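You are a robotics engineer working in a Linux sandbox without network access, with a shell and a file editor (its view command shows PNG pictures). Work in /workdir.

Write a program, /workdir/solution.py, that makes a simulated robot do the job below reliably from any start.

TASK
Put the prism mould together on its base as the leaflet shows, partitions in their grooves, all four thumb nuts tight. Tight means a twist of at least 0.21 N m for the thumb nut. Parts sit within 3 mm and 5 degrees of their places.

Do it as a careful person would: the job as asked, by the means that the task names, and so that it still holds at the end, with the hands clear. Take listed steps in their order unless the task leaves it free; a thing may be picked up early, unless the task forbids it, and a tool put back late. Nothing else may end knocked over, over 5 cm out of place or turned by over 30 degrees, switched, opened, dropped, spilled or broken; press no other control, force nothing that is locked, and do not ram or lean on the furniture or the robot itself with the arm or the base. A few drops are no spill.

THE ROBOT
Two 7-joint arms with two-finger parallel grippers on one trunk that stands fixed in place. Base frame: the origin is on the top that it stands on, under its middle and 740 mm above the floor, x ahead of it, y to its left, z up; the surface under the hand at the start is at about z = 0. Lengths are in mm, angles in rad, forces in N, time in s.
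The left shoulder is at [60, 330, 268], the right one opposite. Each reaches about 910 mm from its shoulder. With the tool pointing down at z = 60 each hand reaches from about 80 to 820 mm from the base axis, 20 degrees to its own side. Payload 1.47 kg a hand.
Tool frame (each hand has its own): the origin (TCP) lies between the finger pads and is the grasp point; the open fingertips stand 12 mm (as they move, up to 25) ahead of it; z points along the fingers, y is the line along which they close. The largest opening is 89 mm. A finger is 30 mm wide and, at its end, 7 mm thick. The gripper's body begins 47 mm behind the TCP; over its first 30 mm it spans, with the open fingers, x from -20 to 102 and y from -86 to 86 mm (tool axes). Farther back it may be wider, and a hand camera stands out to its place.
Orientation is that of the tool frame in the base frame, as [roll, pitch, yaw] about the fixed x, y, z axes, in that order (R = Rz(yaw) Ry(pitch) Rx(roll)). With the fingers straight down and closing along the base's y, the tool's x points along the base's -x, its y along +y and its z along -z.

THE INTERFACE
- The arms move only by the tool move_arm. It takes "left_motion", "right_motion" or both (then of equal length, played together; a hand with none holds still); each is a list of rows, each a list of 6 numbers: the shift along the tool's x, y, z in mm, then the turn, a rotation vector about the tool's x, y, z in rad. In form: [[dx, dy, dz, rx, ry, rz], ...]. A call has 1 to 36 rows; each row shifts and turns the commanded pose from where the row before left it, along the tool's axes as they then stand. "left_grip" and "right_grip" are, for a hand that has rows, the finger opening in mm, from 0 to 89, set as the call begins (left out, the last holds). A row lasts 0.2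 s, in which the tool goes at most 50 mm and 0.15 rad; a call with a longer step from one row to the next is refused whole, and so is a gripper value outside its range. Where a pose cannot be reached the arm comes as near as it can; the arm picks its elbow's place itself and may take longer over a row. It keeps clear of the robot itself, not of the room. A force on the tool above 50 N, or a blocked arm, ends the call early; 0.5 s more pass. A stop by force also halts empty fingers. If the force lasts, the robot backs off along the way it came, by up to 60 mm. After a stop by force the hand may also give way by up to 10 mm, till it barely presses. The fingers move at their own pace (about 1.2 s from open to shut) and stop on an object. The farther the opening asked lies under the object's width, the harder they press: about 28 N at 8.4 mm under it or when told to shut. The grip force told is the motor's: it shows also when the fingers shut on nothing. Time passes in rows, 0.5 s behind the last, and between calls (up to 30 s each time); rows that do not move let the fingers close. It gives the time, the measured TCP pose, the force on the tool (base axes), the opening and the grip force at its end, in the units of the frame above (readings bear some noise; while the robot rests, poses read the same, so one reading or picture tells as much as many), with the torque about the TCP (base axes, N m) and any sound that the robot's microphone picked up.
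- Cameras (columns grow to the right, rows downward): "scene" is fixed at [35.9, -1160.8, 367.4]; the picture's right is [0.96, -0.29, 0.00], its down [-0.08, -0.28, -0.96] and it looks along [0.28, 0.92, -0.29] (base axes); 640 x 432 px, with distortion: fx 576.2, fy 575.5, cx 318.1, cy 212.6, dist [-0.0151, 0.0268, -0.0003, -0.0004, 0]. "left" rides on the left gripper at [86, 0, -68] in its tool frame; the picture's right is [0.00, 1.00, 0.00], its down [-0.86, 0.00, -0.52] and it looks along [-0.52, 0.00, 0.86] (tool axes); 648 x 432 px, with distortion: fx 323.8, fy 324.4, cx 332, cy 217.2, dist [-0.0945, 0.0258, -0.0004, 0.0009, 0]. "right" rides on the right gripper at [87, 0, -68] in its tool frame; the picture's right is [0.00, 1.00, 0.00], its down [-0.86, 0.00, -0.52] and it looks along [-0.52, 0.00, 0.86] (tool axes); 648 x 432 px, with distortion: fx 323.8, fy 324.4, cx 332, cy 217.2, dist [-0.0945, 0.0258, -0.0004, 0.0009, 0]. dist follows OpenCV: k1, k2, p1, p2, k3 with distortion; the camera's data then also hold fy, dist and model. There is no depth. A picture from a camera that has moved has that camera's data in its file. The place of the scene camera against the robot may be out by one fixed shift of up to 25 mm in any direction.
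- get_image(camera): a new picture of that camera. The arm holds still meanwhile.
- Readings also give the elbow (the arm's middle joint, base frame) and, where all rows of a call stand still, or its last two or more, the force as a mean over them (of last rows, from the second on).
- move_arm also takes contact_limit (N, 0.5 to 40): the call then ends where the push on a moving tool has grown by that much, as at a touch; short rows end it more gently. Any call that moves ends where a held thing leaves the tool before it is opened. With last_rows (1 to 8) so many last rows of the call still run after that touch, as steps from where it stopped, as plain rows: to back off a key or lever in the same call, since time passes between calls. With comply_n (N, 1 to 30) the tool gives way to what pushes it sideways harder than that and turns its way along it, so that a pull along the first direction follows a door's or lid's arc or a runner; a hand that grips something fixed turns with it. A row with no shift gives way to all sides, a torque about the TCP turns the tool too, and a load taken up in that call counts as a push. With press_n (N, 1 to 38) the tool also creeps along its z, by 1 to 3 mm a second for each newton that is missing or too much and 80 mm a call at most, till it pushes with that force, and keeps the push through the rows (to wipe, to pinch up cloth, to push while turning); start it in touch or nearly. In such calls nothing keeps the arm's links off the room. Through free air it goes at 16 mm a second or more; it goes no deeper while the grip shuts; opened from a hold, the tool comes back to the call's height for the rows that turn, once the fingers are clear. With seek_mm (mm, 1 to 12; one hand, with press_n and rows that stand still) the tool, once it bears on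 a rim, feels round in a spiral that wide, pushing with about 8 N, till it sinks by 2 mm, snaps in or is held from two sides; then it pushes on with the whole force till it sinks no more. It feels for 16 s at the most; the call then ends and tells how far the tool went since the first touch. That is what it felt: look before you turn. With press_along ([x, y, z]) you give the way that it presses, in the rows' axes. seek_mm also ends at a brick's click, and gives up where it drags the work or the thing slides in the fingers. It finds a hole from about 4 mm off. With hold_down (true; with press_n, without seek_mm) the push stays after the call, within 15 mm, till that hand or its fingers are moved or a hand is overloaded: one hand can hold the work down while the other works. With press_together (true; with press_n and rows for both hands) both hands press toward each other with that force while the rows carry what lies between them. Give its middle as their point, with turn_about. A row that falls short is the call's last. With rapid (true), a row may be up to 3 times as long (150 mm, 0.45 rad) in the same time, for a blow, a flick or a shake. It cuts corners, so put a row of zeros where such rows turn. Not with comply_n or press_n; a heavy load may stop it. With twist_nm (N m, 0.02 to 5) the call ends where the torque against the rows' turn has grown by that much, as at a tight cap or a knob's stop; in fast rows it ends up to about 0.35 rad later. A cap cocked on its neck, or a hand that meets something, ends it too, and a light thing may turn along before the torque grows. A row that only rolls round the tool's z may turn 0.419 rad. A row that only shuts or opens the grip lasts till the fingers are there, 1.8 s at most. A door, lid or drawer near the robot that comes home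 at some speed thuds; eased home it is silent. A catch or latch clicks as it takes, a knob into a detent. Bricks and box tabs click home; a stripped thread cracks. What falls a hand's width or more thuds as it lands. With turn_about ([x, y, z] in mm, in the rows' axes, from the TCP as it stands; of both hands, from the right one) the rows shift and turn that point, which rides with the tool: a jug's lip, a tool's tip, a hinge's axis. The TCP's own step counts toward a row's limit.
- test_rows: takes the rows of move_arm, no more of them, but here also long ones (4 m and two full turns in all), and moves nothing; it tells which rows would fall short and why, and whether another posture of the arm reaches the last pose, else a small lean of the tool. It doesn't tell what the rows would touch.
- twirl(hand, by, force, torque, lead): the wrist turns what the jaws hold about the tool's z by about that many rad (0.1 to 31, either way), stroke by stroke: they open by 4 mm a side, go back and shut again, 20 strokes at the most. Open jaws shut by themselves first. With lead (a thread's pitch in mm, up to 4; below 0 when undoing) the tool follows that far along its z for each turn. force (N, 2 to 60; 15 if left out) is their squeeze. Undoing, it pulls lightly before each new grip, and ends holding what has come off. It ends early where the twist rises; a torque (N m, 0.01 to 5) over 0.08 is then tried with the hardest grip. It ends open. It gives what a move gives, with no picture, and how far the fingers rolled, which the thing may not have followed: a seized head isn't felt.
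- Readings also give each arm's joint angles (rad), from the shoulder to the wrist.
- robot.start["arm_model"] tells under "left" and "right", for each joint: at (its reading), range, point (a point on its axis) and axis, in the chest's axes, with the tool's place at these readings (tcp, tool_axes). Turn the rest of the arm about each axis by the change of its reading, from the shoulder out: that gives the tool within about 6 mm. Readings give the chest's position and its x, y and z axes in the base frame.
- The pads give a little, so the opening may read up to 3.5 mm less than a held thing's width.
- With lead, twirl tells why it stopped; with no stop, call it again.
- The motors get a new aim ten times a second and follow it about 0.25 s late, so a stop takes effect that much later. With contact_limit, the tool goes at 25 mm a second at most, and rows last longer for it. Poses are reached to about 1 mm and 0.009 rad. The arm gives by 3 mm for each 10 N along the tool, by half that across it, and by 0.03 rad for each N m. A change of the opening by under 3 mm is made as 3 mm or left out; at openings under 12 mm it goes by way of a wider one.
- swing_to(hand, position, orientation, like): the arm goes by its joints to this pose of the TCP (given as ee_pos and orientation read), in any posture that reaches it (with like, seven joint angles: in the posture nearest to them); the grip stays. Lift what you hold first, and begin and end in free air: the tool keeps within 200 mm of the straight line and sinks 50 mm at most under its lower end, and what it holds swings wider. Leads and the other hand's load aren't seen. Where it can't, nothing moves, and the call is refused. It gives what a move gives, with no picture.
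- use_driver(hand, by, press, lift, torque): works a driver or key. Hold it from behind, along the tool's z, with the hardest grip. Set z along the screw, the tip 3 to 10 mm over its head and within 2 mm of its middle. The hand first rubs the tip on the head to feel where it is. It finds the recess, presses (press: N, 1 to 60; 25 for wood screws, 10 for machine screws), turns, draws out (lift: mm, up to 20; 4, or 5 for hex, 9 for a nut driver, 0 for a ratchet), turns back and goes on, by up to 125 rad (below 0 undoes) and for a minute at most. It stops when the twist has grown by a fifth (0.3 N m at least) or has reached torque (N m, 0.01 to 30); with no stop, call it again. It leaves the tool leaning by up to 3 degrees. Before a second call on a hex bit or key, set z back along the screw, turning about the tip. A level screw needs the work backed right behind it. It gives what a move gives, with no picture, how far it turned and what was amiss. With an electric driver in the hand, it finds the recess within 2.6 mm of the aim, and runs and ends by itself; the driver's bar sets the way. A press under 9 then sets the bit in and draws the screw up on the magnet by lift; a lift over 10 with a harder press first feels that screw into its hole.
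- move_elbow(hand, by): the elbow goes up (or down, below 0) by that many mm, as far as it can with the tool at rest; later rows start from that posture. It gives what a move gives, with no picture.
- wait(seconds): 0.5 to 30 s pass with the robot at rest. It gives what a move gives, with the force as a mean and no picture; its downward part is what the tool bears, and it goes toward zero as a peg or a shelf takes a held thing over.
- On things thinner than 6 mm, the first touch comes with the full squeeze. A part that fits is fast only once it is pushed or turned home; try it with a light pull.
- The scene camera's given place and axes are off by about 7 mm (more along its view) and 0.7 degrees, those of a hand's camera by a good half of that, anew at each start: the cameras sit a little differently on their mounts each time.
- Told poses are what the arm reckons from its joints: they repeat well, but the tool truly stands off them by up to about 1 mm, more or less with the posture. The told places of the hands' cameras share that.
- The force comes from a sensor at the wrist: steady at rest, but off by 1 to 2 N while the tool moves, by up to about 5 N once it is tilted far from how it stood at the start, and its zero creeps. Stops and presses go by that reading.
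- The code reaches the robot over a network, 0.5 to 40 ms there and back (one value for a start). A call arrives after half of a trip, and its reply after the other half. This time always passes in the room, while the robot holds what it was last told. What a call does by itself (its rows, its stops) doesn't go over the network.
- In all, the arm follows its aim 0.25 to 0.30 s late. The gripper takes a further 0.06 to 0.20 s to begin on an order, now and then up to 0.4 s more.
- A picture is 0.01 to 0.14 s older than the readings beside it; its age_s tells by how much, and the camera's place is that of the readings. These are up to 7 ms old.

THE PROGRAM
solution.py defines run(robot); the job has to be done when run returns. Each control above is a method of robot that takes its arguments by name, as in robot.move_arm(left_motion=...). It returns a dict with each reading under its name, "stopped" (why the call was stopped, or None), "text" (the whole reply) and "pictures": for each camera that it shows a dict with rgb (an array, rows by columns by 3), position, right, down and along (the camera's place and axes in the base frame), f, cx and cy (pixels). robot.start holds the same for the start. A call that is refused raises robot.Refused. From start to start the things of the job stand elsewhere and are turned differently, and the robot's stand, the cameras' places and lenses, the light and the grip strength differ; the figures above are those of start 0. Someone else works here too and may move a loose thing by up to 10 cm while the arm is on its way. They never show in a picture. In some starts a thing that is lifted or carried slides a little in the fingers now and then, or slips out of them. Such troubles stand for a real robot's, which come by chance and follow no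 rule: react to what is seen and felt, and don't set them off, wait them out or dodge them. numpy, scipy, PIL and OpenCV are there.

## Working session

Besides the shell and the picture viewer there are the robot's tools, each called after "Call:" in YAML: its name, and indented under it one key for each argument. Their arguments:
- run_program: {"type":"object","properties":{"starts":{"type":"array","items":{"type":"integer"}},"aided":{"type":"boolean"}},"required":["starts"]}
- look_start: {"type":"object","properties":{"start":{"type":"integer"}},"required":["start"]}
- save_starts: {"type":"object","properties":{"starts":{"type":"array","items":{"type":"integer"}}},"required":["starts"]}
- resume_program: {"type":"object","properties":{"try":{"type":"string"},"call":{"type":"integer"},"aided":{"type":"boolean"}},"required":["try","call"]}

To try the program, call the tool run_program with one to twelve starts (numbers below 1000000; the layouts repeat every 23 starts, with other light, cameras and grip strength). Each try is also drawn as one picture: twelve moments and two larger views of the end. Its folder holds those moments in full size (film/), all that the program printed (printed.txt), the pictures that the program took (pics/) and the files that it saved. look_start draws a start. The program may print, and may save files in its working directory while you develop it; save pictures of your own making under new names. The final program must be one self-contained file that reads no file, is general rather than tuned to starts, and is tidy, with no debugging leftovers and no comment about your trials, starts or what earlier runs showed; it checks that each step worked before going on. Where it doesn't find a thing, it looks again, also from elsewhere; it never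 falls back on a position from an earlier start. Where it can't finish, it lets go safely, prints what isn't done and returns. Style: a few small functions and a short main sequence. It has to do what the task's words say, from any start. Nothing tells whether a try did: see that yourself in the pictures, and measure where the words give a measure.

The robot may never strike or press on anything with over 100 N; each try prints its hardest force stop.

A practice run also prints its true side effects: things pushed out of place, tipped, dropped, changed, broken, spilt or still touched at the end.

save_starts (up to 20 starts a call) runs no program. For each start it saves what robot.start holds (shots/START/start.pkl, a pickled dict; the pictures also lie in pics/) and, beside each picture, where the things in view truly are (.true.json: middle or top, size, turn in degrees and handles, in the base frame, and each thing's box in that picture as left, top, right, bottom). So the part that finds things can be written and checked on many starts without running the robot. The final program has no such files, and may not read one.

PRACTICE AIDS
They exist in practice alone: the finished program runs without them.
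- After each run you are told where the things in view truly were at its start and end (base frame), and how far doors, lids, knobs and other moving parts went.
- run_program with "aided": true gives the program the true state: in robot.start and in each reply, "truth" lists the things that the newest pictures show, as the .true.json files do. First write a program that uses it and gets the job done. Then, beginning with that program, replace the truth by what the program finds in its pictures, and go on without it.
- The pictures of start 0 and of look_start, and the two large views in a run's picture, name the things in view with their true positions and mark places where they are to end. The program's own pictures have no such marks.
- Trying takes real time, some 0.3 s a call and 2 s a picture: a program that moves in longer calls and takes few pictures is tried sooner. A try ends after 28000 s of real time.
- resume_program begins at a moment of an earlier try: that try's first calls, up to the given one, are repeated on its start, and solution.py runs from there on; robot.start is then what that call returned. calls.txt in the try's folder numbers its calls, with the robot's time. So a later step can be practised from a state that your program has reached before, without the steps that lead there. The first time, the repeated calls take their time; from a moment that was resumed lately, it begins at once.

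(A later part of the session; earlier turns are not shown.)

```bash
cd /workdir && grep -v "swing" runs/046_start404/log.txt | awk '/snapshot 13/,0' | cut -c1-260 | grep -v unwound | head -70
```

```text
#### snapshot 13 call 940 clock 1533.6
[v144 c943] placed [0.34 0.31 0.29] D[-0.19 -0.46 -0.  ] r[ 0.1 -0.  -0. ]
[v144 c947] test left hand would fall short: row 2, 3 (row 2: the arm would meet the robot's body; short by 43.0 mm and 0.0 rad; another posture of the arm reaches the last pose)
[v144 c949] trip thumb nut [187. 285.  -1.] [435.   4.  92.] lean 0.00 cost 24.06
[v145 c951] hover 0.00 D[-0.02 -0.25 -0.  ] r[ 0. -0.  0.]
[v146 c952] TROUBLE the thumb nut is not where it was [187. 284.  92.] 1557.60 
[v146 c954] test left hand would fall short: row 1, 2 (row 1: the arm would meet the robot's body; short by 10.0 mm and 0.0 rad; another posture of the arm reaches the last pose)
[v151 c974] find mould [np.float32(0.79), np.float32(0.78)] D[-0.31 -0.41 -0.  ] r[-0.1 -0.1  0.1]
[v155 c986] stock [('lea', 548, -73), ('thu', 158, 224, -1, array([-0.,  0.,  1.]))]
[v165 c1017] stock [('lea', 548, -73), ('thu', 158, 224, -1, array([-0.,  0.,  1.]))]
[v169 c1029] on base 1 [157.57 224.25  -0.89] [ 0. -0.  1.]
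[v170 c1032] placed [0.31 0.38 0.35] D[ 0.15 -0.37 -0.  ] r[0.1 0.  0. ]
[v170 c1036] trip thumb nut [158. 224.  -1.] [435.   4.  92.] lean 0.00 cost 23.23
[v171 c1038] hover 0.87 D[ 0.03 -0.67 -0.19] r[-0.1  0.1 -1.8]
[v171 c1041] gripped 27.90 28.2 [ 0.7 -0.4  0.2] D[-0.38 -0.15  0.6 ] r[ 0.5 -2.1  2.6]
[v172 c1043] held 0.92 D[0.14 0.11 0.21] r[ 0.5 -1.9  2.6] 0.09 27.90
[v173 c1045] TROUBLE the thumb nut slipped out of the fingers [175. 205. 105.] 1702.10 
[v178 c1066] find mould [np.float32(0.85), np.float32(0.85)] D[-0.08  0.18 -0.  ] r[ 0.  -0.1 -0.7]
[v182 c1078] stock [('lea', 548, -73), ('thu', 121, 222, -2, array([0., 0., 1.]))]
[v192 c1109] stock [('lea', 548, -73), ('thu', 121, 222, -2, array([0., 0., 1.]))]
[v196 c1121] on base 1 [121.24 222.08  -2.23] [-0. -0.  1.]
[v197 c1124] placed [0.31 0.34 0.32] D[ 0.19 -0.32 -0.  ] r[0. 0. 0.]
[v197 c1128] test left hand would fall short: row 2, 3, 4 (row 2: the arm would meet the robot's body; short by 38.0 mm and 0.0 rad; another posture of the arm reaches the last pose)
[v197 c1130] test left hand would fall short: row 3, 4 (row 3: the arm would meet the robot's body; short by 51.0 mm and 0.0 rad; another posture of the arm reaches the last pose)
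[v197 c1135] trip thumb nut [121. 222.  -2.] [435.   4.  92.] lean -0.39 cost 25.37
[v198 c1137] hover 0.73 D[ 0.36  0.17 -0.12] r[ 0.  -0.1 -0. ]
[v198 c1140] gripped 27.90 28.2 [ 1.  -1.5  2. ] D[0.18 0.24 0.51] r[ 0.  -0.2  3.5]
[v199 c1142] held 0.43 D[0.67 0.19 0.08] r[ 0.  -0.   3.5] 0.18 27.90
[v200 c1145] slide [np.float32(0.68), np.float32(0.68), np.float32(0.64), np.float32(0.36), np.float32(0.36)] D[-0.01 -0.03 -1.77] r[-0. -0.  0.]
[v200 c1145] mould 0.92 D[ 0.22 -0.39  0.34] r[-0.   0.   0.9]
[v200 c1146] aimed D[ 0.21  0.14 -0.5 ] r[1.9 1.1 3.1] [ 0.4 -0.4 -0.7] [ 0.05  0.03 -0.03]
[v200 c1151] felt [-0.58 -0.06 -1.84] [ 0.8 -0.9  0.2] [ 0.06  0.17 -0.08]
[v201 c1155] mould 0.92 D[-0.06 -0.04  0.21] r[-0.   0.1 -0.8]
[v201 c1155] placed [0.79 0.74 0.6 ] D[-0.76  0.22 -0.  ] r[-0.  -0.1  0. ]
[v202 c1162] mould 0.81 D[ 0.1   0.86 -0.47] r[-0.   0.1  0.6]
[v202 c1264] snug [0.   0.3  0.27 0.23 0.17 0.14 0.09 0.04 0.25 0.33]
#### snapshot 14 call 1267 clock 2050.0
[v203 c1270] placed [0.31 0.36 0.33] D[ 0.23 -0.59 -0.  ] r[ 0.1  0.1 -0. ]
[v204 c1271] TROUBLE no thumb nut is seen [582.   5. 278.] 2053.60 
[v209 c1288] find mould [np.float32(0.86), np.float32(0.86)] D[-0.07 -0.45  0.  ] r[0.1 0.2 0.4]
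[v213 c1300] stock [('lea', 548, -73)]
[v223 c1331] stock [('lea', 548, -73)]
[v227 c1343] on base 1 [435.75   4.6   85.63] [ 0. -0.  1.]
[v228 c1346] placed [0.33 0.4  0.36] D[-0.01 -0.6  -0.  ] r[ 0.1 -0.  -0. ]
[v229 c1347] TROUBLE no thumb nut is seen [595.  36. 278.] 2173.10 
[v234 c1364] find mould [np.float32(0.85), np.float32(0.85)] D[-0.03 -0.1  -0.  ] r[-0.3 -0.2 -0.6]
[v238 c1376] stock [('lea', 548, -73)]
[v248 c1407] stock [('lea', 548, -73)]
[v252 c1419] on base 1 [435.66   4.58  85.63] [ 0. -0.  1.]
[v253 c1422] placed [0.25 0.24 0.31] D[-0.08 -0.03 -0.  ] r[ 0. -0. -0.]
[v254 c1423] TROUBLE no thumb nut is seen [627.  48. 278.] 2296.10 
[v259 c1440] find mould [np.float32(0.83), np.float32(0.83)] D[-0.07 -0.16 -0.  ] r[-0.  -0.1 -0. ]
[v263 c1452] stock [('lea', 548, -73)]
[v273 c1484] stock [('lea', 548, -73)]
[v277 c1496] on base 1 [435.58   4.42  85.62] [ 0. -0.  1.]
[v278 c1499] placed [0.28 0.33 0.27] D[ 0.06 -0.23 -0.  ] r[ 0.  0. -0.]
[v279 c1500] TROUBLE no thumb nut is seen [596.  36. 278.] 2411.10 
[v284 c1517] find mould [np.float32(0.86), np.float32(0.86)] D[ 0.02  0.24 -0.  ] r[ 0.  -0.   0.3]
[v288 c1529] stock [('lea', 548, -73)]
[v298 c1561] stock [('lea', 548, -73)]
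[v302 c1574] on base 1 [435.62   4.64  85.61] [ 0. -0.  1.]
[v303 c1577] placed [0.35 0.4  0.38] D[ 0.22 -0.29 -0.  ] r[ 0.  0. -0.]
[v304 c1578] TROUBLE no thumb nut is seen [582.   5. 278.] 2538.90 
[v309 c1595] find mould [np.float32(0.88), np.float32(0.88)] D[ 0.01 -0.01 -0.  ] r[ 0.2  0.1 -0.2]
[v313 c1607] stock [('lea', 548, -73)]
[v323 c1638] stock [('lea', 548, -73)]
[v327 c1650] on base 1 [435.63   4.62  85.61] [ 0. -0.  1.]
[v328 c1653] placed [0.27 0.34 0.33] D[ 0.   -0.54 -0.  ] r[0.1 0.  0. ]
[v329 c1654] TROUBLE no thumb nut is seen [596.  36. 278.] 2650.30 
[v334 c1671] find mould [np.float32(0.82), np.float32(0.82)] D[-0.02 -0.24 -0.01] r[-0.2 -0.3 -0.4]
```

View /workdir/runs/046_start404/film.png

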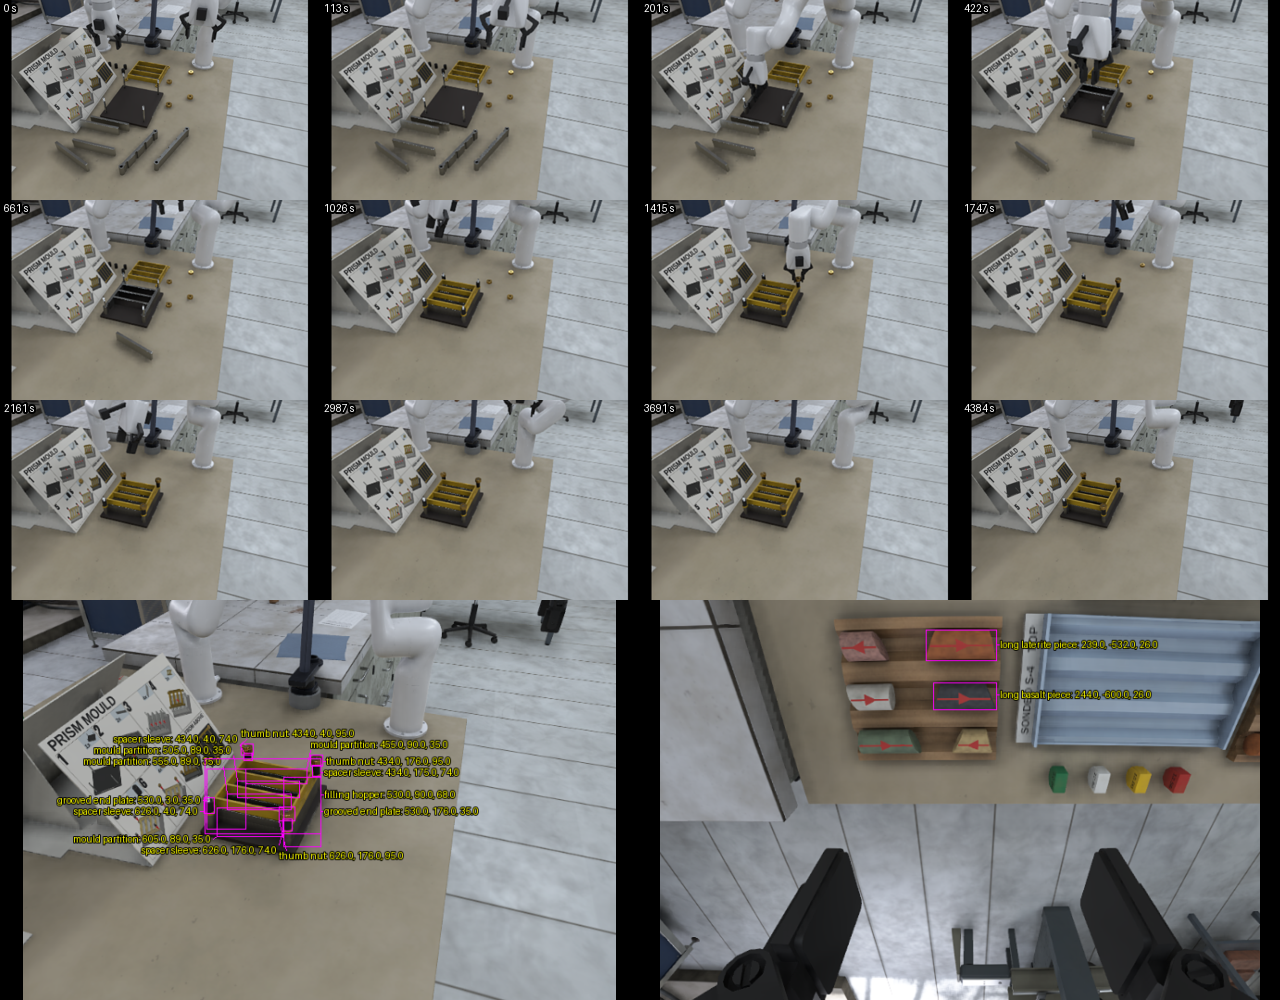

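```bash
cd /workdir && grep -v "swing" runs/046_start404/log.txt | awk '/snapshot 11/,/snapshot 13/' | cut -c1-260 | grep -v unwound | head -50; cat show.py; ls runs/046_start404 | head -30
```

```text
#### snapshot 11 call 581 clock 995.6
[v105 c584] trip thumb nut [485. 243.  -1.] [626. 177.  92.] lean 0.00 cost 12.82
[v106 c586] hover 0.84 D[ 0.96  0.95 -0.03] r[-0.   0.1  0.2]
[v106 c589] gripped 27.60 27.5 [ 0.8 -0.5  0.1] D[ 0.91  0.2  -0.3 ] r[-1.2  4.2 -3.4]
[v107 c591] held 0.69 D[-0.57 -0.07  0.02] r[-1.2  4.4 -3.4] -0.04 27.60
[v108 c593] TROUBLE the thumb nut slipped out of the fingers [485. 244. 139.] 1014.60 
[v113 c613] find mould [np.float32(0.86), np.float32(0.86)] D[ 0.1  -0.16 -0.  ] r[ 0.9  0.4 -0.5]
[v117 c625] stock [('lea', 548, -73), ('thu', 308, 196, -1, array([ 0., -0.,  1.])), ('thu', 400, 323, -1, array([-0., -0.,  1.])), ('thu', 187, 285, -1, array([-0.,  0.,  1.]))]
[v127 c656] stock [('lea', 548, -73), ('thu', 308, 196, -1, array([ 0., -0.,  1.])), ('thu', 400, 323, -1, array([-0., -0.,  1.])), ('thu', 187, 285, -1, array([-0.,  0.,  1.]))]
[v131 c668] on base 1 [434.73   4.19  59.41] [ 0. -0.  1.]
[v132 c671] placed [0.38 0.43 0.38] D[ 0.48 -0.52 -0.  ] r[0.1 0.  0. ]
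[v132 c674] trip thumb nut [400. 323.  -1.] [626. 177.  93.] lean 0.00 cost 15.31
[v133 c676] hover 0.90 D[-0.1  -1.11 -0.14] r[-0.   0.1 -2.4]
[v133 c679] gripped 27.20 27.6 [ 0.8 -1.3  0.6] D[ 0.31 -0.25 -0.02] r[0.1 0.3 1.5]
[v134 c681] held 0.94 D[-0.21 -0.05  0.1 ] r[0.1 0.3 1.5] -0.06 27.20
[v135 c684] slide [np.float32(0.96), np.float32(0.26), np.float32(0.24), np.float32(0.4), np.float32(0.36)] D[ 0.08 -0.02  0.71] r[-0. -0.  0.]
[v135 c684] mould 0.91 D[ 0.53  0.16 -0.02] r[0.  0.  0.5]
[v135 c685] aimed D[ 0.03  0.39 -0.15] r[-0.6 -1.5 -1. ] [ 1.  -1.3 -0.1] [0.17 0.14 0.  ]
[v135 c690] felt [-0.08  0.23  1.55] [ 0.5 -1.4  0.3] [ 0.17  0.19 -0.03]
[v136 c694] mould 0.95 D[-0.16  0.16 -0.13] r[ 0.  -0.   0.2]
[v136 c694] placed [0.94 0.85 0.37] D[ 0.66 -0.02  0.03] r[-0.1  0.   0. ]
[v137 c700] mould 0.89 D[ 0.23 -0.27 -0.33] r[0.  0.1 0.5]
[v137 c798] snug [0.   0.15 0.23 0.21 0.26 0.36]
#### snapshot 12 call 801 clock 1331.7
[v138 c804] placed [0.27 0.3  0.31] D[-0.04 -0.12 -0.  ] r[ 0. -0.  0.]
[v138 c807] trip thumb nut [308. 196.  -1.] [435. 176.  92.] lean -0.20 cost 12.67
[v139 c809] hover 0.72 D[ 0.38 -0.29 -0.02] r[0.  0.  0.1]
[v139 c812] gripped 27.90 28.4 [ 0.8 -0.8  0.6] D[-0.91 -0.23  0.65] r[ 3.8 -6.2  0.3]
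[v140 c814] held 0.77 D[-0.29 -0.1   0.11] r[ 3.8 -6.   0.3] -0.22 27.90
[v141 c817] slide [np.float32(0.74), np.float32(0.73), np.float32(0.16), np.float32(0.32), np.float32(0.15)] D[ 0.06 -0.01  0.31] r[-0. -0.  0.]
[v141 c817] mould 0.83 D[-0.17  0.42  0.52] r[-0.  -0.2 -1.4]
[v141 c820] aimed D[-0.11 -0.16 -0.04] r[-3.2 -3.1 -1.6] [ 0.9 -0.5 -0.2] [ 0.07  0.12 -0.03]
[v141 c825] felt [0.32 0.07 1.08] [ 0.9 -0.4  0.9] [ 0.09  0.13 -0.03]
[v142 c829] mould 0.85 D[ 0.23 -0.21 -0.17] r[ 0.1 -0.1 -0.6]
[v142 c829] placed [0.8  0.79 0.33] D[-0.04 -0.05  0.01] r[ 0.1 -0.1  0. ]
[v143 c835] mould 0.88 D[-0.36  0.22  0.2 ] r[0.1 0.1 1.2]
[v143 c937] snug [0.   0.04 0.16 0.14 0.03 0.19 0.23 0.26 0.29 0.36]
#### snapshot 13 call 940 clock 1533.6
exec(open('dev/off.py').read())
# show.py run views(comma) [scale] [box] [raw]
D,V=load(sys.argv[1]); sc=float(sys.argv[3]) if len(sys.argv)>3 else 1
box=eval(sys.argv[4]) if len(sys.argv)>4 else None; raw=len(sys.argv)>5
ims=[]
for k in eval('['+sys.argv[2]+']'):
    W,h=scene(V[k]); im=draw(V[k],[] if raw else [t for t in W if t.shape is not COLUMN],W,sc,box)
    cv2.putText(im,str(k),(5,20),0,.7,(0,255,0),2); ims.append(im)
save('a',ims,max(1,1400//ims[0].shape[1]))
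calls.txt
film
film.png
log.txt
pics
printed.txt
snap_0.pkl
snap_1.pkl
snap_10.pkl
snap_11.pkl
snap_12.pkl
snap_13.pkl
snap_14.pkl
snap_2.pkl
snap_3.pkl
snap_4.pkl
snap_5.pkl
snap_6.pkl
snap_7.pkl
snap_8.pkl
snap_9.pkl
solution.py
views.pkl
```

```bash
cd /workdir && python3 show.py 046_start404 107,108,109,110,111,112 1 None raw && grep -n "^59[0-5]" runs/046_start404/calls.txt | cut -c1-300
```

```text
590:590 1012.5 s test_rows
591:591 1012.6 s get_image
592:592 1014.6 s move_arm
593:593 1014.6 s get_image
594:594 1015.9 s move_arm
595:595 1015.9 s test_rows
```

View /workdir/v/a.png

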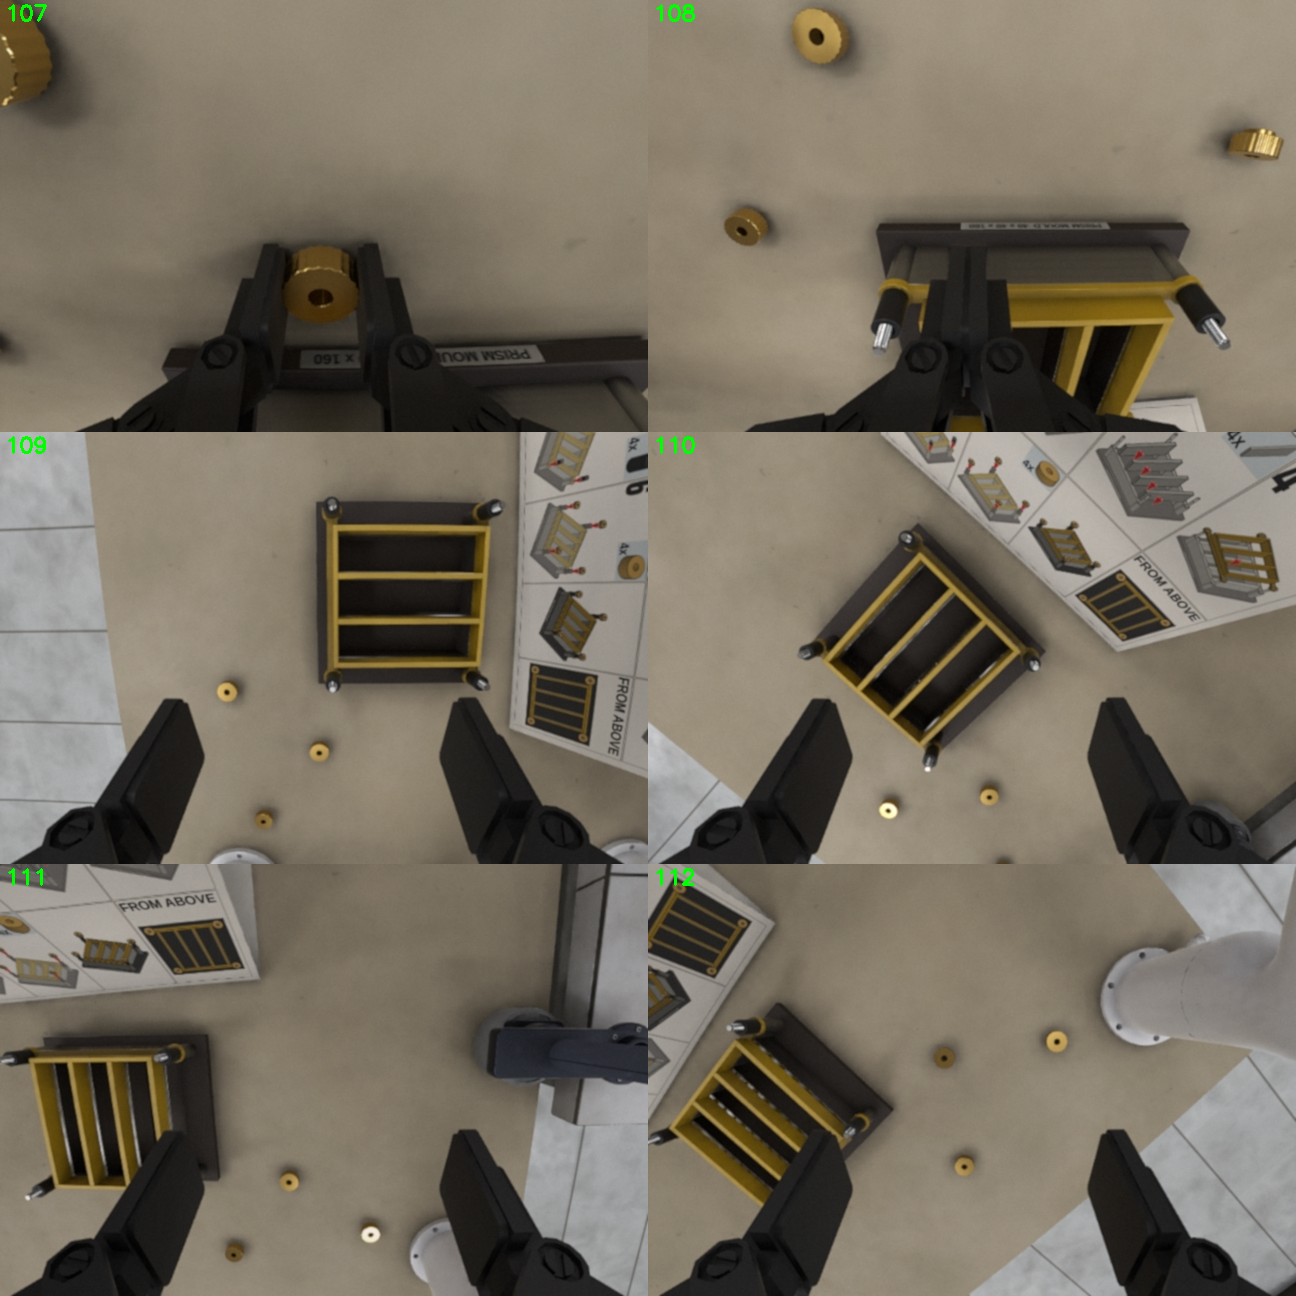

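```bash
cd /workdir && python3 show.py 046_start404 113,114,115,116,117,118,119,120,121,122,123,124 0.7 None raw && ls runs/046_start404/film
```

```text
00_0s.png
01_113s.png
02_201s.png
03_422s.png
04_661s.png
05_1026s.png
06_1415s.png
07_1747s.png
08_2161s.png
09_2987s.png
10_3691s.png
11_4384s.png
```

View /workdir/v/a.png

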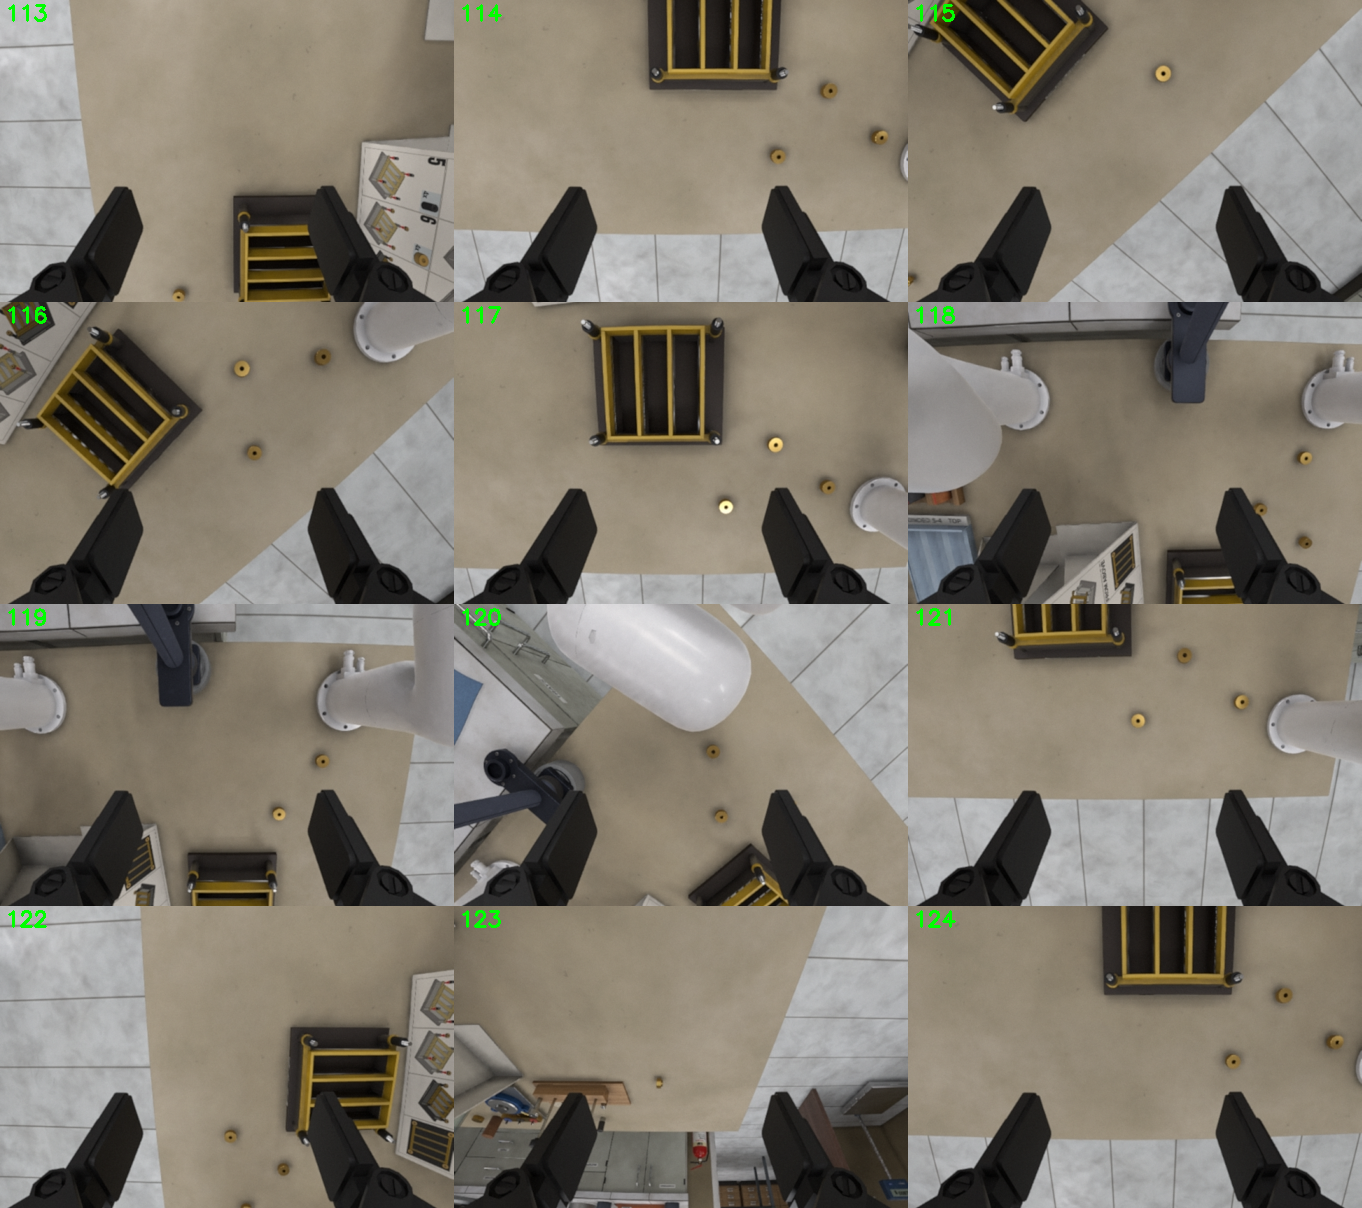

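```bash
cd /workdir && cat dev/off.py && cat src/c_vision.py
```

```text
"""offline helpers: exec the src files and rebuild views"""
import glob,pickle,json,sys,time
exec(''.join(open(f).read() for f in sorted(glob.glob('/workdir/src/*.py'))))
np.set_printoptions(suppress=True, linewidth=200, precision=2)
SH={s.name:s for s in globals().values() if isinstance(s,Shape)}
def load(d):
    D=pickle.load(open(f'/workdir/runs/{d}/views.pkl','rb')); lens={'left':Lens(),'right':Lens()}; V=[]
    for r in D['views']:
        v=View(r['pic'],lens[r['side']],Thing(fingers(r['opening']),r['tool'])); v.rec=r; v.side=r['side']; V.append(v)
    return D,V
def draw(view,things,world=None,scale=1,box=None,col=(255,0,0)):
    im=view.data['rgb'].copy()
    x0,y0=(0,0) if box is None else box[:2]
    if box is not None: im=im[box[1]:box[3],box[0]:box[2]]
    im=cv2.resize(im,None,fx=scale,fy=scale,interpolation=cv2.INTER_CUBIC)
    for t in things:
        e=view.edges(t,things if world is None else world)
        if len(e)==0: continue
        uv=(view.project(apply(t.pose,e[:,:3]))-(x0,y0)+0.5)*scale-0.5
        for p in uv: cv2.circle(im,tuple(np.round(p*16).astype(int)),10,col,-1,cv2.LINE_AA,4)
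    return im
def save(name,ims,cols=2):
    if not isinstance(ims,list): ims=[ims]
    ims=[np.dstack([(i*255).clip(0,255)]*3).astype(np.uint8) if i.ndim==2 else i for i in ims]
    h=max(i.shape[0] for i in ims); w=max(i.shape[1] for i in ims); cols=min(cols,len(ims)); rows=-(-len(ims)//cols)
    M=np.zeros((h*rows,w*cols,3),np.uint8)
    for k,i in enumerate(ims): M[k//cols*h:k//cols*h+i.shape[0],k%cols*w:k%cols*w+i.shape[1]]=i
    cv2.imwrite('/workdir/v/'+name+'.png',M[...,::-1])
def truth(start):
    out={}
    for f in glob.glob(f'/workdir/shots/{start%23}/pics/*.true.json'):
        for t in json.load(open(f))['things']: out[(t['name'],tuple(t['centre']))]=t
    return list(out.values())
def calibrated(d):
    D,V=load(d); lens=V[-1].lens; base=Thing(BASE,D['base']); lens.learn_table(V)
    base.pose=pose(base.place*(1,1,0),turn_of(base.pose)*Z)
    for reach in (10,4): fit([base],V,[base],(8,8,1,.0003,.0003,.05),reach=reach,lens=lens)
    world=[Thing(COLUMN,pose((60,y,0))) for y in (330,-330)]+[Thing(COLUMN,pose()),base]
    return D,V,base,world
def scene(v):
    """things as known when view v was taken"""
    v.lens.error=v.rec['error']; v.lens.table=v.rec['table']
    W=[Thing(SH[n],T.copy()) for n,T in v.rec['world']]
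    return W, (W[v.rec['held']] if v.rec['held'] else None)


# ---------------------------------------------------------------- seeing

def pixels(image, uv):
    uv = uv.astype(np.float32)
    return cv2.remap(image, uv[..., 0], uv[..., 1], cv2.INTER_LINEAR)


class View:
    """A picture of a hand's camera. `lens.error` corrects the camera's told place."""

    def __init__(self, picture, lens, fingers):
        self.data, self.lens, self.fingers = picture, lens, fingers
        axes = np.array([picture['right'], picture['down'], picture['along']]).T
        self.told = pose(picture['position'], Rotation.from_matrix(axes).as_rotvec())
        self.image = cv2.GaussianBlur(picture['rgb'].astype(np.float32), (0, 0), 0.6)
        self.grain = np.median(norm(self.image[2:] - self.image[:-2], axis=2)) / 2

    @property
    def camera(self):
        return self.told @ self.lens.error

    def project(self, points):
        """The pixels of points given in the base frame; far off the picture for those out of view."""
        p = apply(inv(self.camera), points)
        k1, k2, p1, p2, k3 = self.data['dist']
        x, y = np.clip(np.moveaxis(p[..., :2] / np.maximum(p[..., 2:], 1e-3), -1, 0), -1.6, 1.6)
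        r = x * x + y * y
        bend = 1 + r * (k1 + r * (k2 + r * k3))
        return np.stack([self.data['f'] * (x * bend + 2 * p1 * x * y + p2 * (r + 2 * x * x)) + self.data['cx'],
                         self.data['fy'] * (y * bend + 2 * p2 * x * y + p1 * (r + 2 * y * y)) + self.data['cy']], -1)

    def shows(self, points, world):
        """Which of the points lie in the picture, hidden neither by a thing nor by the fingers."""
        uv = self.project(points)
        shown = ((uv > 5) & (uv < np.array(self.image.shape[1::-1]) - 6)).all(-1)
        for thing in [self.fingers] + world:
            p = apply(inv(thing.pose), points[shown])
            rays = apply(inv(thing.pose), self.camera[:3, 3]) - p
            shown[shown] = ~thing.shape.crossed(p + 0.4 * rays / norm(rays, axis=1)[:, None], rays)
        return shown

    def edges(self, thing, world):
        """The edge points of a thing (its own frame) that this view should show."""
        e = thing.shape.edges(apply(inv(thing.pose), self.camera[:3, 3]), thing.upright)
        return e[self.shows(apply(thing.pose, e[:, :3]), [thing] + [t for t in world if t is not thing])]

    def trace(self, points, directions, reach):
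        """Looks across each expected edge for the real one: the normals, offsets (px) and weights."""
        uv = self.project(points)
        along = self.project(points + 0.1 * directions) - uv
        along /= norm(along, axis=1)[:, None] + 1e-12
        normal = along[:, ::-1] * (1, -1)
        offsets = np.arange(-reach - 1, reach + 1.1, 0.5)
        line = uv[:, None] + offsets[:, None] * normal[:, None]
        profile = sum(pixels(self.image, line + k * along[:, None]) for k in (-1, 0, 1)) / 3
        slope = norm(profile[:, 2:] - profile[:, :-2], axis=2)
        before, peak, after = slope[:, :-2], slope[:, 1:-1], slope[:, 2:]
        strength = np.clip(peak - 2 * self.grain - 1, 0, None) * (peak > before) * (peak >= after)
        merit = strength / (strength + 15) * np.exp(-0.5 * (offsets[2:-2] / reach) ** 2)
        best = np.arange(len(uv)), merit.argmax(1)
        bend = np.minimum(before - 2 * peak + after, -1e-6)[best]
        offset = offsets[2:-2][best[1]] + np.clip(0.25 * (before - after)[best] / bend, -0.3, 0.3)
        return normal, offset, strength[best] / (strength[best] + 8)

    def free_of(self, things):
        """1 for the pixels that show neither one of the things nor the fingers, else 0."""
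        free = np.ones(self.image.shape[:2], np.float32)
        for thing in [self.fingers] + things:
            for solid in thing.shape.solids:
                points = apply(thing.pose, np.vstack(list(solid.edges(1e4 * X, 15)))[:, :3])
                uv = self.project(points[apply(inv(self.camera), points)[:, 2] > 20])
                if len(uv):
                    cv2.fillConvexPoly(free, cv2.convexHull(uv.round().astype(np.int32)), 0)
        return free

    def strange_edges(self, known):
        """How far each pixel lies from an edge that no known thing explains."""
        edges = cv2.Canny(self.image.astype(np.uint8), 30, 70, L2gradient=True)
        edges[cv2.erode(self.free_of([t for t in known if t.shape is LEAFLET]), np.ones((7, 7))) == 0] = 0
        for thing in known:
            for uv in self.project(apply(thing.pose, self.edges(thing, known)[:, :3])):
                cv2.circle(edges, uv.round().astype(int).tolist(), 3, 0, -1)
        return cv2.distanceTransform(255 - edges, cv2.DIST_L2, 3)

    def colour(self, name, known):
        """How much each pixel looks like a material (0 to 1), and which pixels no known thing explains."""
        image, free = cv2.GaussianBlur(self.image, (0, 0), 0.7) + 8, self.free_of(known)
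        blue = np.log(image[..., 2] / image[..., 0]) - self.lens.table[0]
        light = np.log(image[..., :2].mean(2)) - self.lens.table[1]
        cue = {'paper': (blue - 0.04) / 0.08, 'steel': (blue - 0.08) / 0.16, 'yellow': (-blue - 0.15) / 0.25,
               'brass': np.maximum((-blue - 0.12) / 0.2, (light - 0.3) / 0.2),
               'dark': (-light - 0.25) / 0.25,
               'black': (-light - 0.55) / 0.35}[name]
        return cue.clip(0, 1) * free, free


class Lens:
    """What is learnt about a hand's camera: the error of its mount, and how it shows the table's colour."""

    def __init__(self):
        self.error, self.table = np.eye(4), None

    def learn_table(self, views):
        image = np.vstack([cv2.blur(v.image, (7, 7))[:260:4, ::4].reshape(-1, 3) for v in views]) + 8
        blue, light = np.log(image[:, 2] / image[:, 0]), np.log(image[:, :2].mean(1))
        warm = blue < np.percentile(blue, 25) + 0.06
        self.table = np.median(blue[warm]), np.median(light[warm])


STANDING, ASLANT = (6, 6, 0.4, 0.002, 0.002, 0.08), (4, 4, 4, 0.08, 0.08, 0.08)


def fit(things, views, world, spread=STANDING, frame=None, reach=6, lens=None):
    """Moves the things as one until their edges lie on those in the views; gives the share of edges that do.

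    `spread` is how far they may be off (shift, turn) in `frame`. With `lens`, its error is fitted too.
    """
    if frame is None:
        frame = things[0].pose if things[0].upright else pose(things[0].place)
    spread = np.r_[spread, [4] * 3, [0.012] * 3] if lens else np.array(spread, float)
    total, share = np.zeros(len(spread)), 0.0
    schedule = [r for r in (reach, reach, 0.7 * reach, 0.5 * reach, 0.3 * reach) if r > 2.5] + [2.5, 2, 1.5, 1.5]
    for count, reach in enumerate(schedule):
        if count in (0, len(schedule) - 3):
            marks = [(view, thing, view.edges(thing, world)) for view in views for thing in things]
            marks = [mark for mark in marks if len(mark[2])]
            if sum(len(mark[2]) for mark in marks) < 12:
                return 0.0
        rows, offsets, weights = [], [], []
        for view, thing, edges in marks:
            points = apply(thing.pose, edges[:, :3])
            normal, offset, weight = view.trace(points, edges[:, 3:] @ thing.pose[:3, :3].T, reach)
            uv = view.project(points)
            gain = np.stack([((view.project(points + 0.01 * d) - uv) * normal).sum(1) / 0.01 for d in (X, Y, Z)], 1)
            columns = []
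            for sign, F in ((1, frame), (-1, view.camera))[:len(spread) // 6]:
                g = sign * gain @ F[:3, :3]
                columns += [g, np.cross(apply(inv(F), points), g)]
            rows.append(np.hstack(columns) * spread)
            offsets.append(offset)
            weights.append(weight)
        J, offset, weight = np.vstack(rows), np.concatenate(offsets), np.concatenate(weights)
        change = np.zeros(len(spread))
        for _ in range(5):
            w = weight / (1 + ((offset - J @ change) / (0.3 * reach)) ** 2)
            change = np.linalg.solve((J.T * w) @ J + np.eye(len(spread)), (J.T * w) @ offset - total)
        share = np.mean((np.abs(offset - J @ change) < 1) * np.minimum(1, 3 * weight))
        total, change = total + change, change * spread
        for thing in things:
            thing.pose = frame @ pose(change[:3], change[3:6]) @ inv(frame) @ thing.pose
        if lens:
            lens.error = lens.error @ pose(change[6:9], change[9:])
    return share


def pattern(shape, stance, cell):
    """Points (x, y, z, weight) on a shape's top, weighted up, and just around it, weighted down."""
    lo, hi = apply(stance, shape.cloud).min(0) - 33, apply(stance, shape.cloud).max(0) + 33
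    x, y = (a.ravel() for a in np.meshgrid(np.arange(lo[0], hi[0], cell / 2), np.arange(lo[1], hi[1], cell / 2)))
    if shape is LEAFLET:
        points = np.c_[x, y, np.round(y / 50) * 50 * np.sqrt(3) + 5]
        level = (np.abs(y - np.round(y / 50) * 50) < 5) & (y > -10) & (y < 125)
        inside = level & (np.abs(x) < 205) & (y > 0)
        around = (level & (np.abs(x) > 215)) | ((y < -5) & (y > -24))
    else:
        z = 1.55 * stance[2, 3] or (FLOOR if shape is BASE else shape.height)
        points = np.c_[x, y, z + 0 * x]
        gap = shape.distance(apply(inv(stance), points - 0.3 * Z))
        inside, around = gap < 0, (gap > 0.5 * cell) & (gap < 3 * cell)
        if shape is SLEEVE:
            around = (gap > 8) & (gap < 16)
    return np.vstack([np.c_[points[m], np.full(m.sum(), sign / m.sum())] for m, sign in ((inside, 1), (around, -1))])


def candidates(shape, stance, views, known, middle, radius, count):
    """The likeliest poses of a shape that rests within a radius of a place, by its colour, with their scores."""
    cell = {BASE: 4, LEAFLET: 8}.get(shape, 2)
    template = pattern(shape, stance, cell)
    half = int(norm(template[:, :2], axis=1).max() / cell) + 2
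    axis = np.arange(-radius // cell - half, radius // cell + half + 1) * cell
    grid = np.stack(np.meshgrid(middle[0] + axis, middle[1] + axis, middle[2:]), -1)[:, :, 0]
    colours = [np.dstack(view.colour(shape.colour, known)) for view in views]
    maps = {}
    for z in np.unique(template[:, 2]):
        seen = sum(pixels(colour, view.project(grid + z * Z)) for view, colour in zip(views, colours))
        maps[z] = seen[..., 0] / np.maximum(seen[..., 1], 1)
    yaws = np.arange(0, (1 + (shape is LEAFLET)) * np.pi, 1.7 / half)
    best, best_yaw = np.full(grid.shape[:2], -1.0), np.zeros(grid.shape[:2])
    for yaw in yaws[:1] if shape in (SLEEVE, NUT) and not stance[2, 3] else yaws:
        score = 0
        for z, image in maps.items():
            level = template[template[:, 2] == z]
            kernel = np.zeros((2 * half + 1,) * 2, np.float32)
            index = np.round(apply(pose(turn=yaw * Z), level[:, :3])[:, 1::-1] / cell).astype(int) + half
            np.add.at(kernel, tuple(index.T), level[:, 3])
            score = score + cv2.filter2D(image, -1, kernel, borderType=cv2.BORDER_CONSTANT)
        best_yaw[score > best], best = yaw, np.maximum(best, score)
    best[norm((grid - middle)[..., :2], axis=-1) > radius] = -1
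    found = []
    while len(found) < count and best.max() > 0.25:
        peak = np.unravel_index(best.argmax(), best.shape)
        found.append((best[peak], pose(grid[peak], best_yaw[peak] * Z) @ stance))
        best[shape.bounds.distance(apply(inv(found[-1][1]), grid)) < 7] = -1
    return found


def by_colour(shape, views, known, middle, radius, count):
    """Poses at which parts of a shape may stand or lie on the table."""
    for stance in [pose()] + LYING.get(shape, []):
        for _, T in candidates(shape, stance, views, known, middle, radius, count + 6):
            yield T
            if shape in (SLEEVE, NUT):
                yield from (moved(T, 4.5 * way) for way in (X, Y, -X, -Y))
            elif shape is PLATE and not stance[2, 3]:
                yield T @ pose(turn=np.pi * Z)


def by_edges(shape, views, known, middle):
    """Poses at which a part may rest near a place, also on other things or aslant: those on unexplained edges."""
    corner = middle * (1, 1, 0) - (240, 240, 6)
    grid = corner + 3 * np.mgrid[:161, :161, :48].reshape(3, 161, -1).transpose(1, 2, 0)
    near = sum(pixels(1 / (1 + (view.strange_edges(known) / 2.5) ** 2), view.project(grid)) for view in views)
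    near = np.pad(near.reshape(161, 161, 48)[1:-1, 1:-1, 1:-1], 1)

    def scores(guesses):
        turns = Rotation.from_euler('xyz', guesses[:, 3:]).as_matrix()
        cells = (((points - centre) @ turns.transpose(0, 2, 1) + guesses[:, None, :3]) / 3).round().astype(int)
        return near.take(np.ravel_multi_index(cells.T, near.shape, mode='clip')).mean(0)

    for stance in [pose()] + LYING.get(shape, []):
        points = shape.edges(apply(inv(stance), 1e4 * Z), not stance[2, 3])
        points = apply(stance, RANDOM.permutation(points)[:80, :3])
        centre, best = points.mean(0), np.empty((0, 6))
        for _ in range(15):
            guesses = RANDOM.uniform((110, 110, 6, -0.7, -0.4, 0), (370, 370, 120, 0.7, 0.4, 2 * np.pi), (20000, 6))
            best = np.vstack([best, guesses[np.argsort(-scores(guesses))[:20]]])
        for size in np.geomspace(1, 0.1, 16):
            guesses = best + size * RANDOM.normal(0, (6, 6, 6, 0.2, 0.07, 0.07), (40, *best.shape))
            guesses[0] = best
            best = guesses[scores(guesses.reshape(-1, 6)).reshape(40, -1).argmax(0), np.arange(len(best))]
        for guess in best[np.argsort(-scores(best))[:16]]:
            T = pose(corner + guess[:3], Rotation.from_euler('xyz', guess[3:]).as_rotvec()) @ moved(stance, -centre)
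            thing = Thing(shape, shape.flipped(T) if T[2, 2] < -0.5 else T)
            fit([thing], views, known, ASLANT, reach=3)
            yield thing.pose


def confirm(thing, views, world):
    """Fits a thing to views from afar, and tells whether they show it: the more over 0.6, the surer."""
    reach = max(3.0, 1500 / norm(views[0].camera[:3, 3] - thing.place)) * (1 + 2 * (thing.shape is LEAFLET))
    share = fit([thing], views, world, reach=reach)
    count = sum(len(view.edges(thing, world)) for view in views)
    return share * count / (count + 25)


def detect(shape, poses, views, world, count):
    """Up to `count` things of a shape that the views show near some of the poses; those that rest level come first."""
    found, things = [], []
    for thing in [Thing(shape, P) for T in poses for P in [T] + (shape is NUT) * [shape.flipped(T)]]:
        sureness = confirm(thing, views, world)
        if sureness > 0.6:
            tilt, sunk = np.sort(np.abs(thing.pose[2, :3]))[1], max(0, -2 - shape.lowest(thing.pose))
            found.append((0.2 * tilt + 0.04 * sunk - sureness, thing))
    for _, thing in cheapest(found):
        if len(things) < count and all(overlap(thing, t) < (2 if t.shape is shape else 4) for t in world + things):
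            things.append(thing)
    return things


def see_base(view, spot, world):
    """The base, if the view shows it near a spot. It is nearly square, so it is tried both ways round."""
    guesses = [Thing(BASE, T @ pose((x, y, 0), yaw * Z))
               for score, T in candidates(BASE, pose(), [view], world, spot, 400, 2) if score > 0.5
               for yaw, x, y in itertools.product((0, np.pi / 2), (0, -12, 12), (0, -12, 12))]
    shares = [fit([guess], [view], world, (8, 8, 4, 3e-4, 3e-4, 0.05), reach=8) for guess in guesses]
    note('base', np.array(shares))
    if max(shares, default=0) < 0.5:
        return None
    best = guesses[np.argmax(shares)]
    return Thing(BASE, pose(best.place * (1, 1, 0), turn_of(best.pose) * Z))


def find_on_base(shape, base, views, world):
    """A round part that has fallen onto the dark base, if any: a sleeve shows there as bluer, a nut as brighter."""
    grid, cues = apply(base.pose, np.mgrid[-114:115:2, -78:79:2, FLOOR:FLOOR + 1].T[0]), []
    for view in views:
        cue = np.log(pixels(view.image, view.project(grid)) + 8) @ ((-8, 0, 8) if shape is SLEEVE else (0.5, 0, 0))
        cue = np.ma.array(cue, mask=cv2.dilate(np.uint8(~view.shows(grid, world)), np.ones((5, 5))))
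        cues.append(cue - np.ma.median(cue, 0))
    odd = cv2.GaussianBlur(np.ma.stack(cues).sum(0).filled(0) / (np.ma.stack(cues).count(0) + 1), (0, 0), 3)
    if odd.max() < 0.22:
        return []
    stances = [pose(), shape.flipped(pose())] + [pose(turn=yaw * Z) @ LYING[shape][0] for yaw in ALL_ROUND]
    things = [Thing(shape, pose(grid.reshape(-1, 3)[odd.argmax()] + 5 * way, turn_of(base.pose)) @ stance)
              for way in (0 * X, X, Y, -X, -Y) for stance in stances]
    return [max(things, key=lambda thing: confirm(thing, views, world))]


def way_up_is_right(nut, view):
    """Whether the face of a nut that a close view shows has the collar, or lacks it, as its pose says."""
    top_shows = apply(inv(nut.pose), view.camera[:3, 3])[2] > 10
    collar = Thing(COLLAR, nut.pose @ pose(20 * Z, np.pi * Y) if top_shows else nut.pose)
    return top_shows != (fit([collar], [view], [], (1, 1, 0.4, 0.002, 0.002, 0.002), reach=3) > 0.55)


def overlap(a, b):
    """How deep two things would lie in each other; -50 where they are far apart."""
    points = apply(inv(b.pose) @ a.pose, np.vstack([a.shape.cloud, 0.75 * a.shape.cloud + 0.125 * a.shape.height * Z]))
    points = points[b.shape.bounds.distance(points) < 50]
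    return -b.shape.distance(points).min() if len(points) else -50
```

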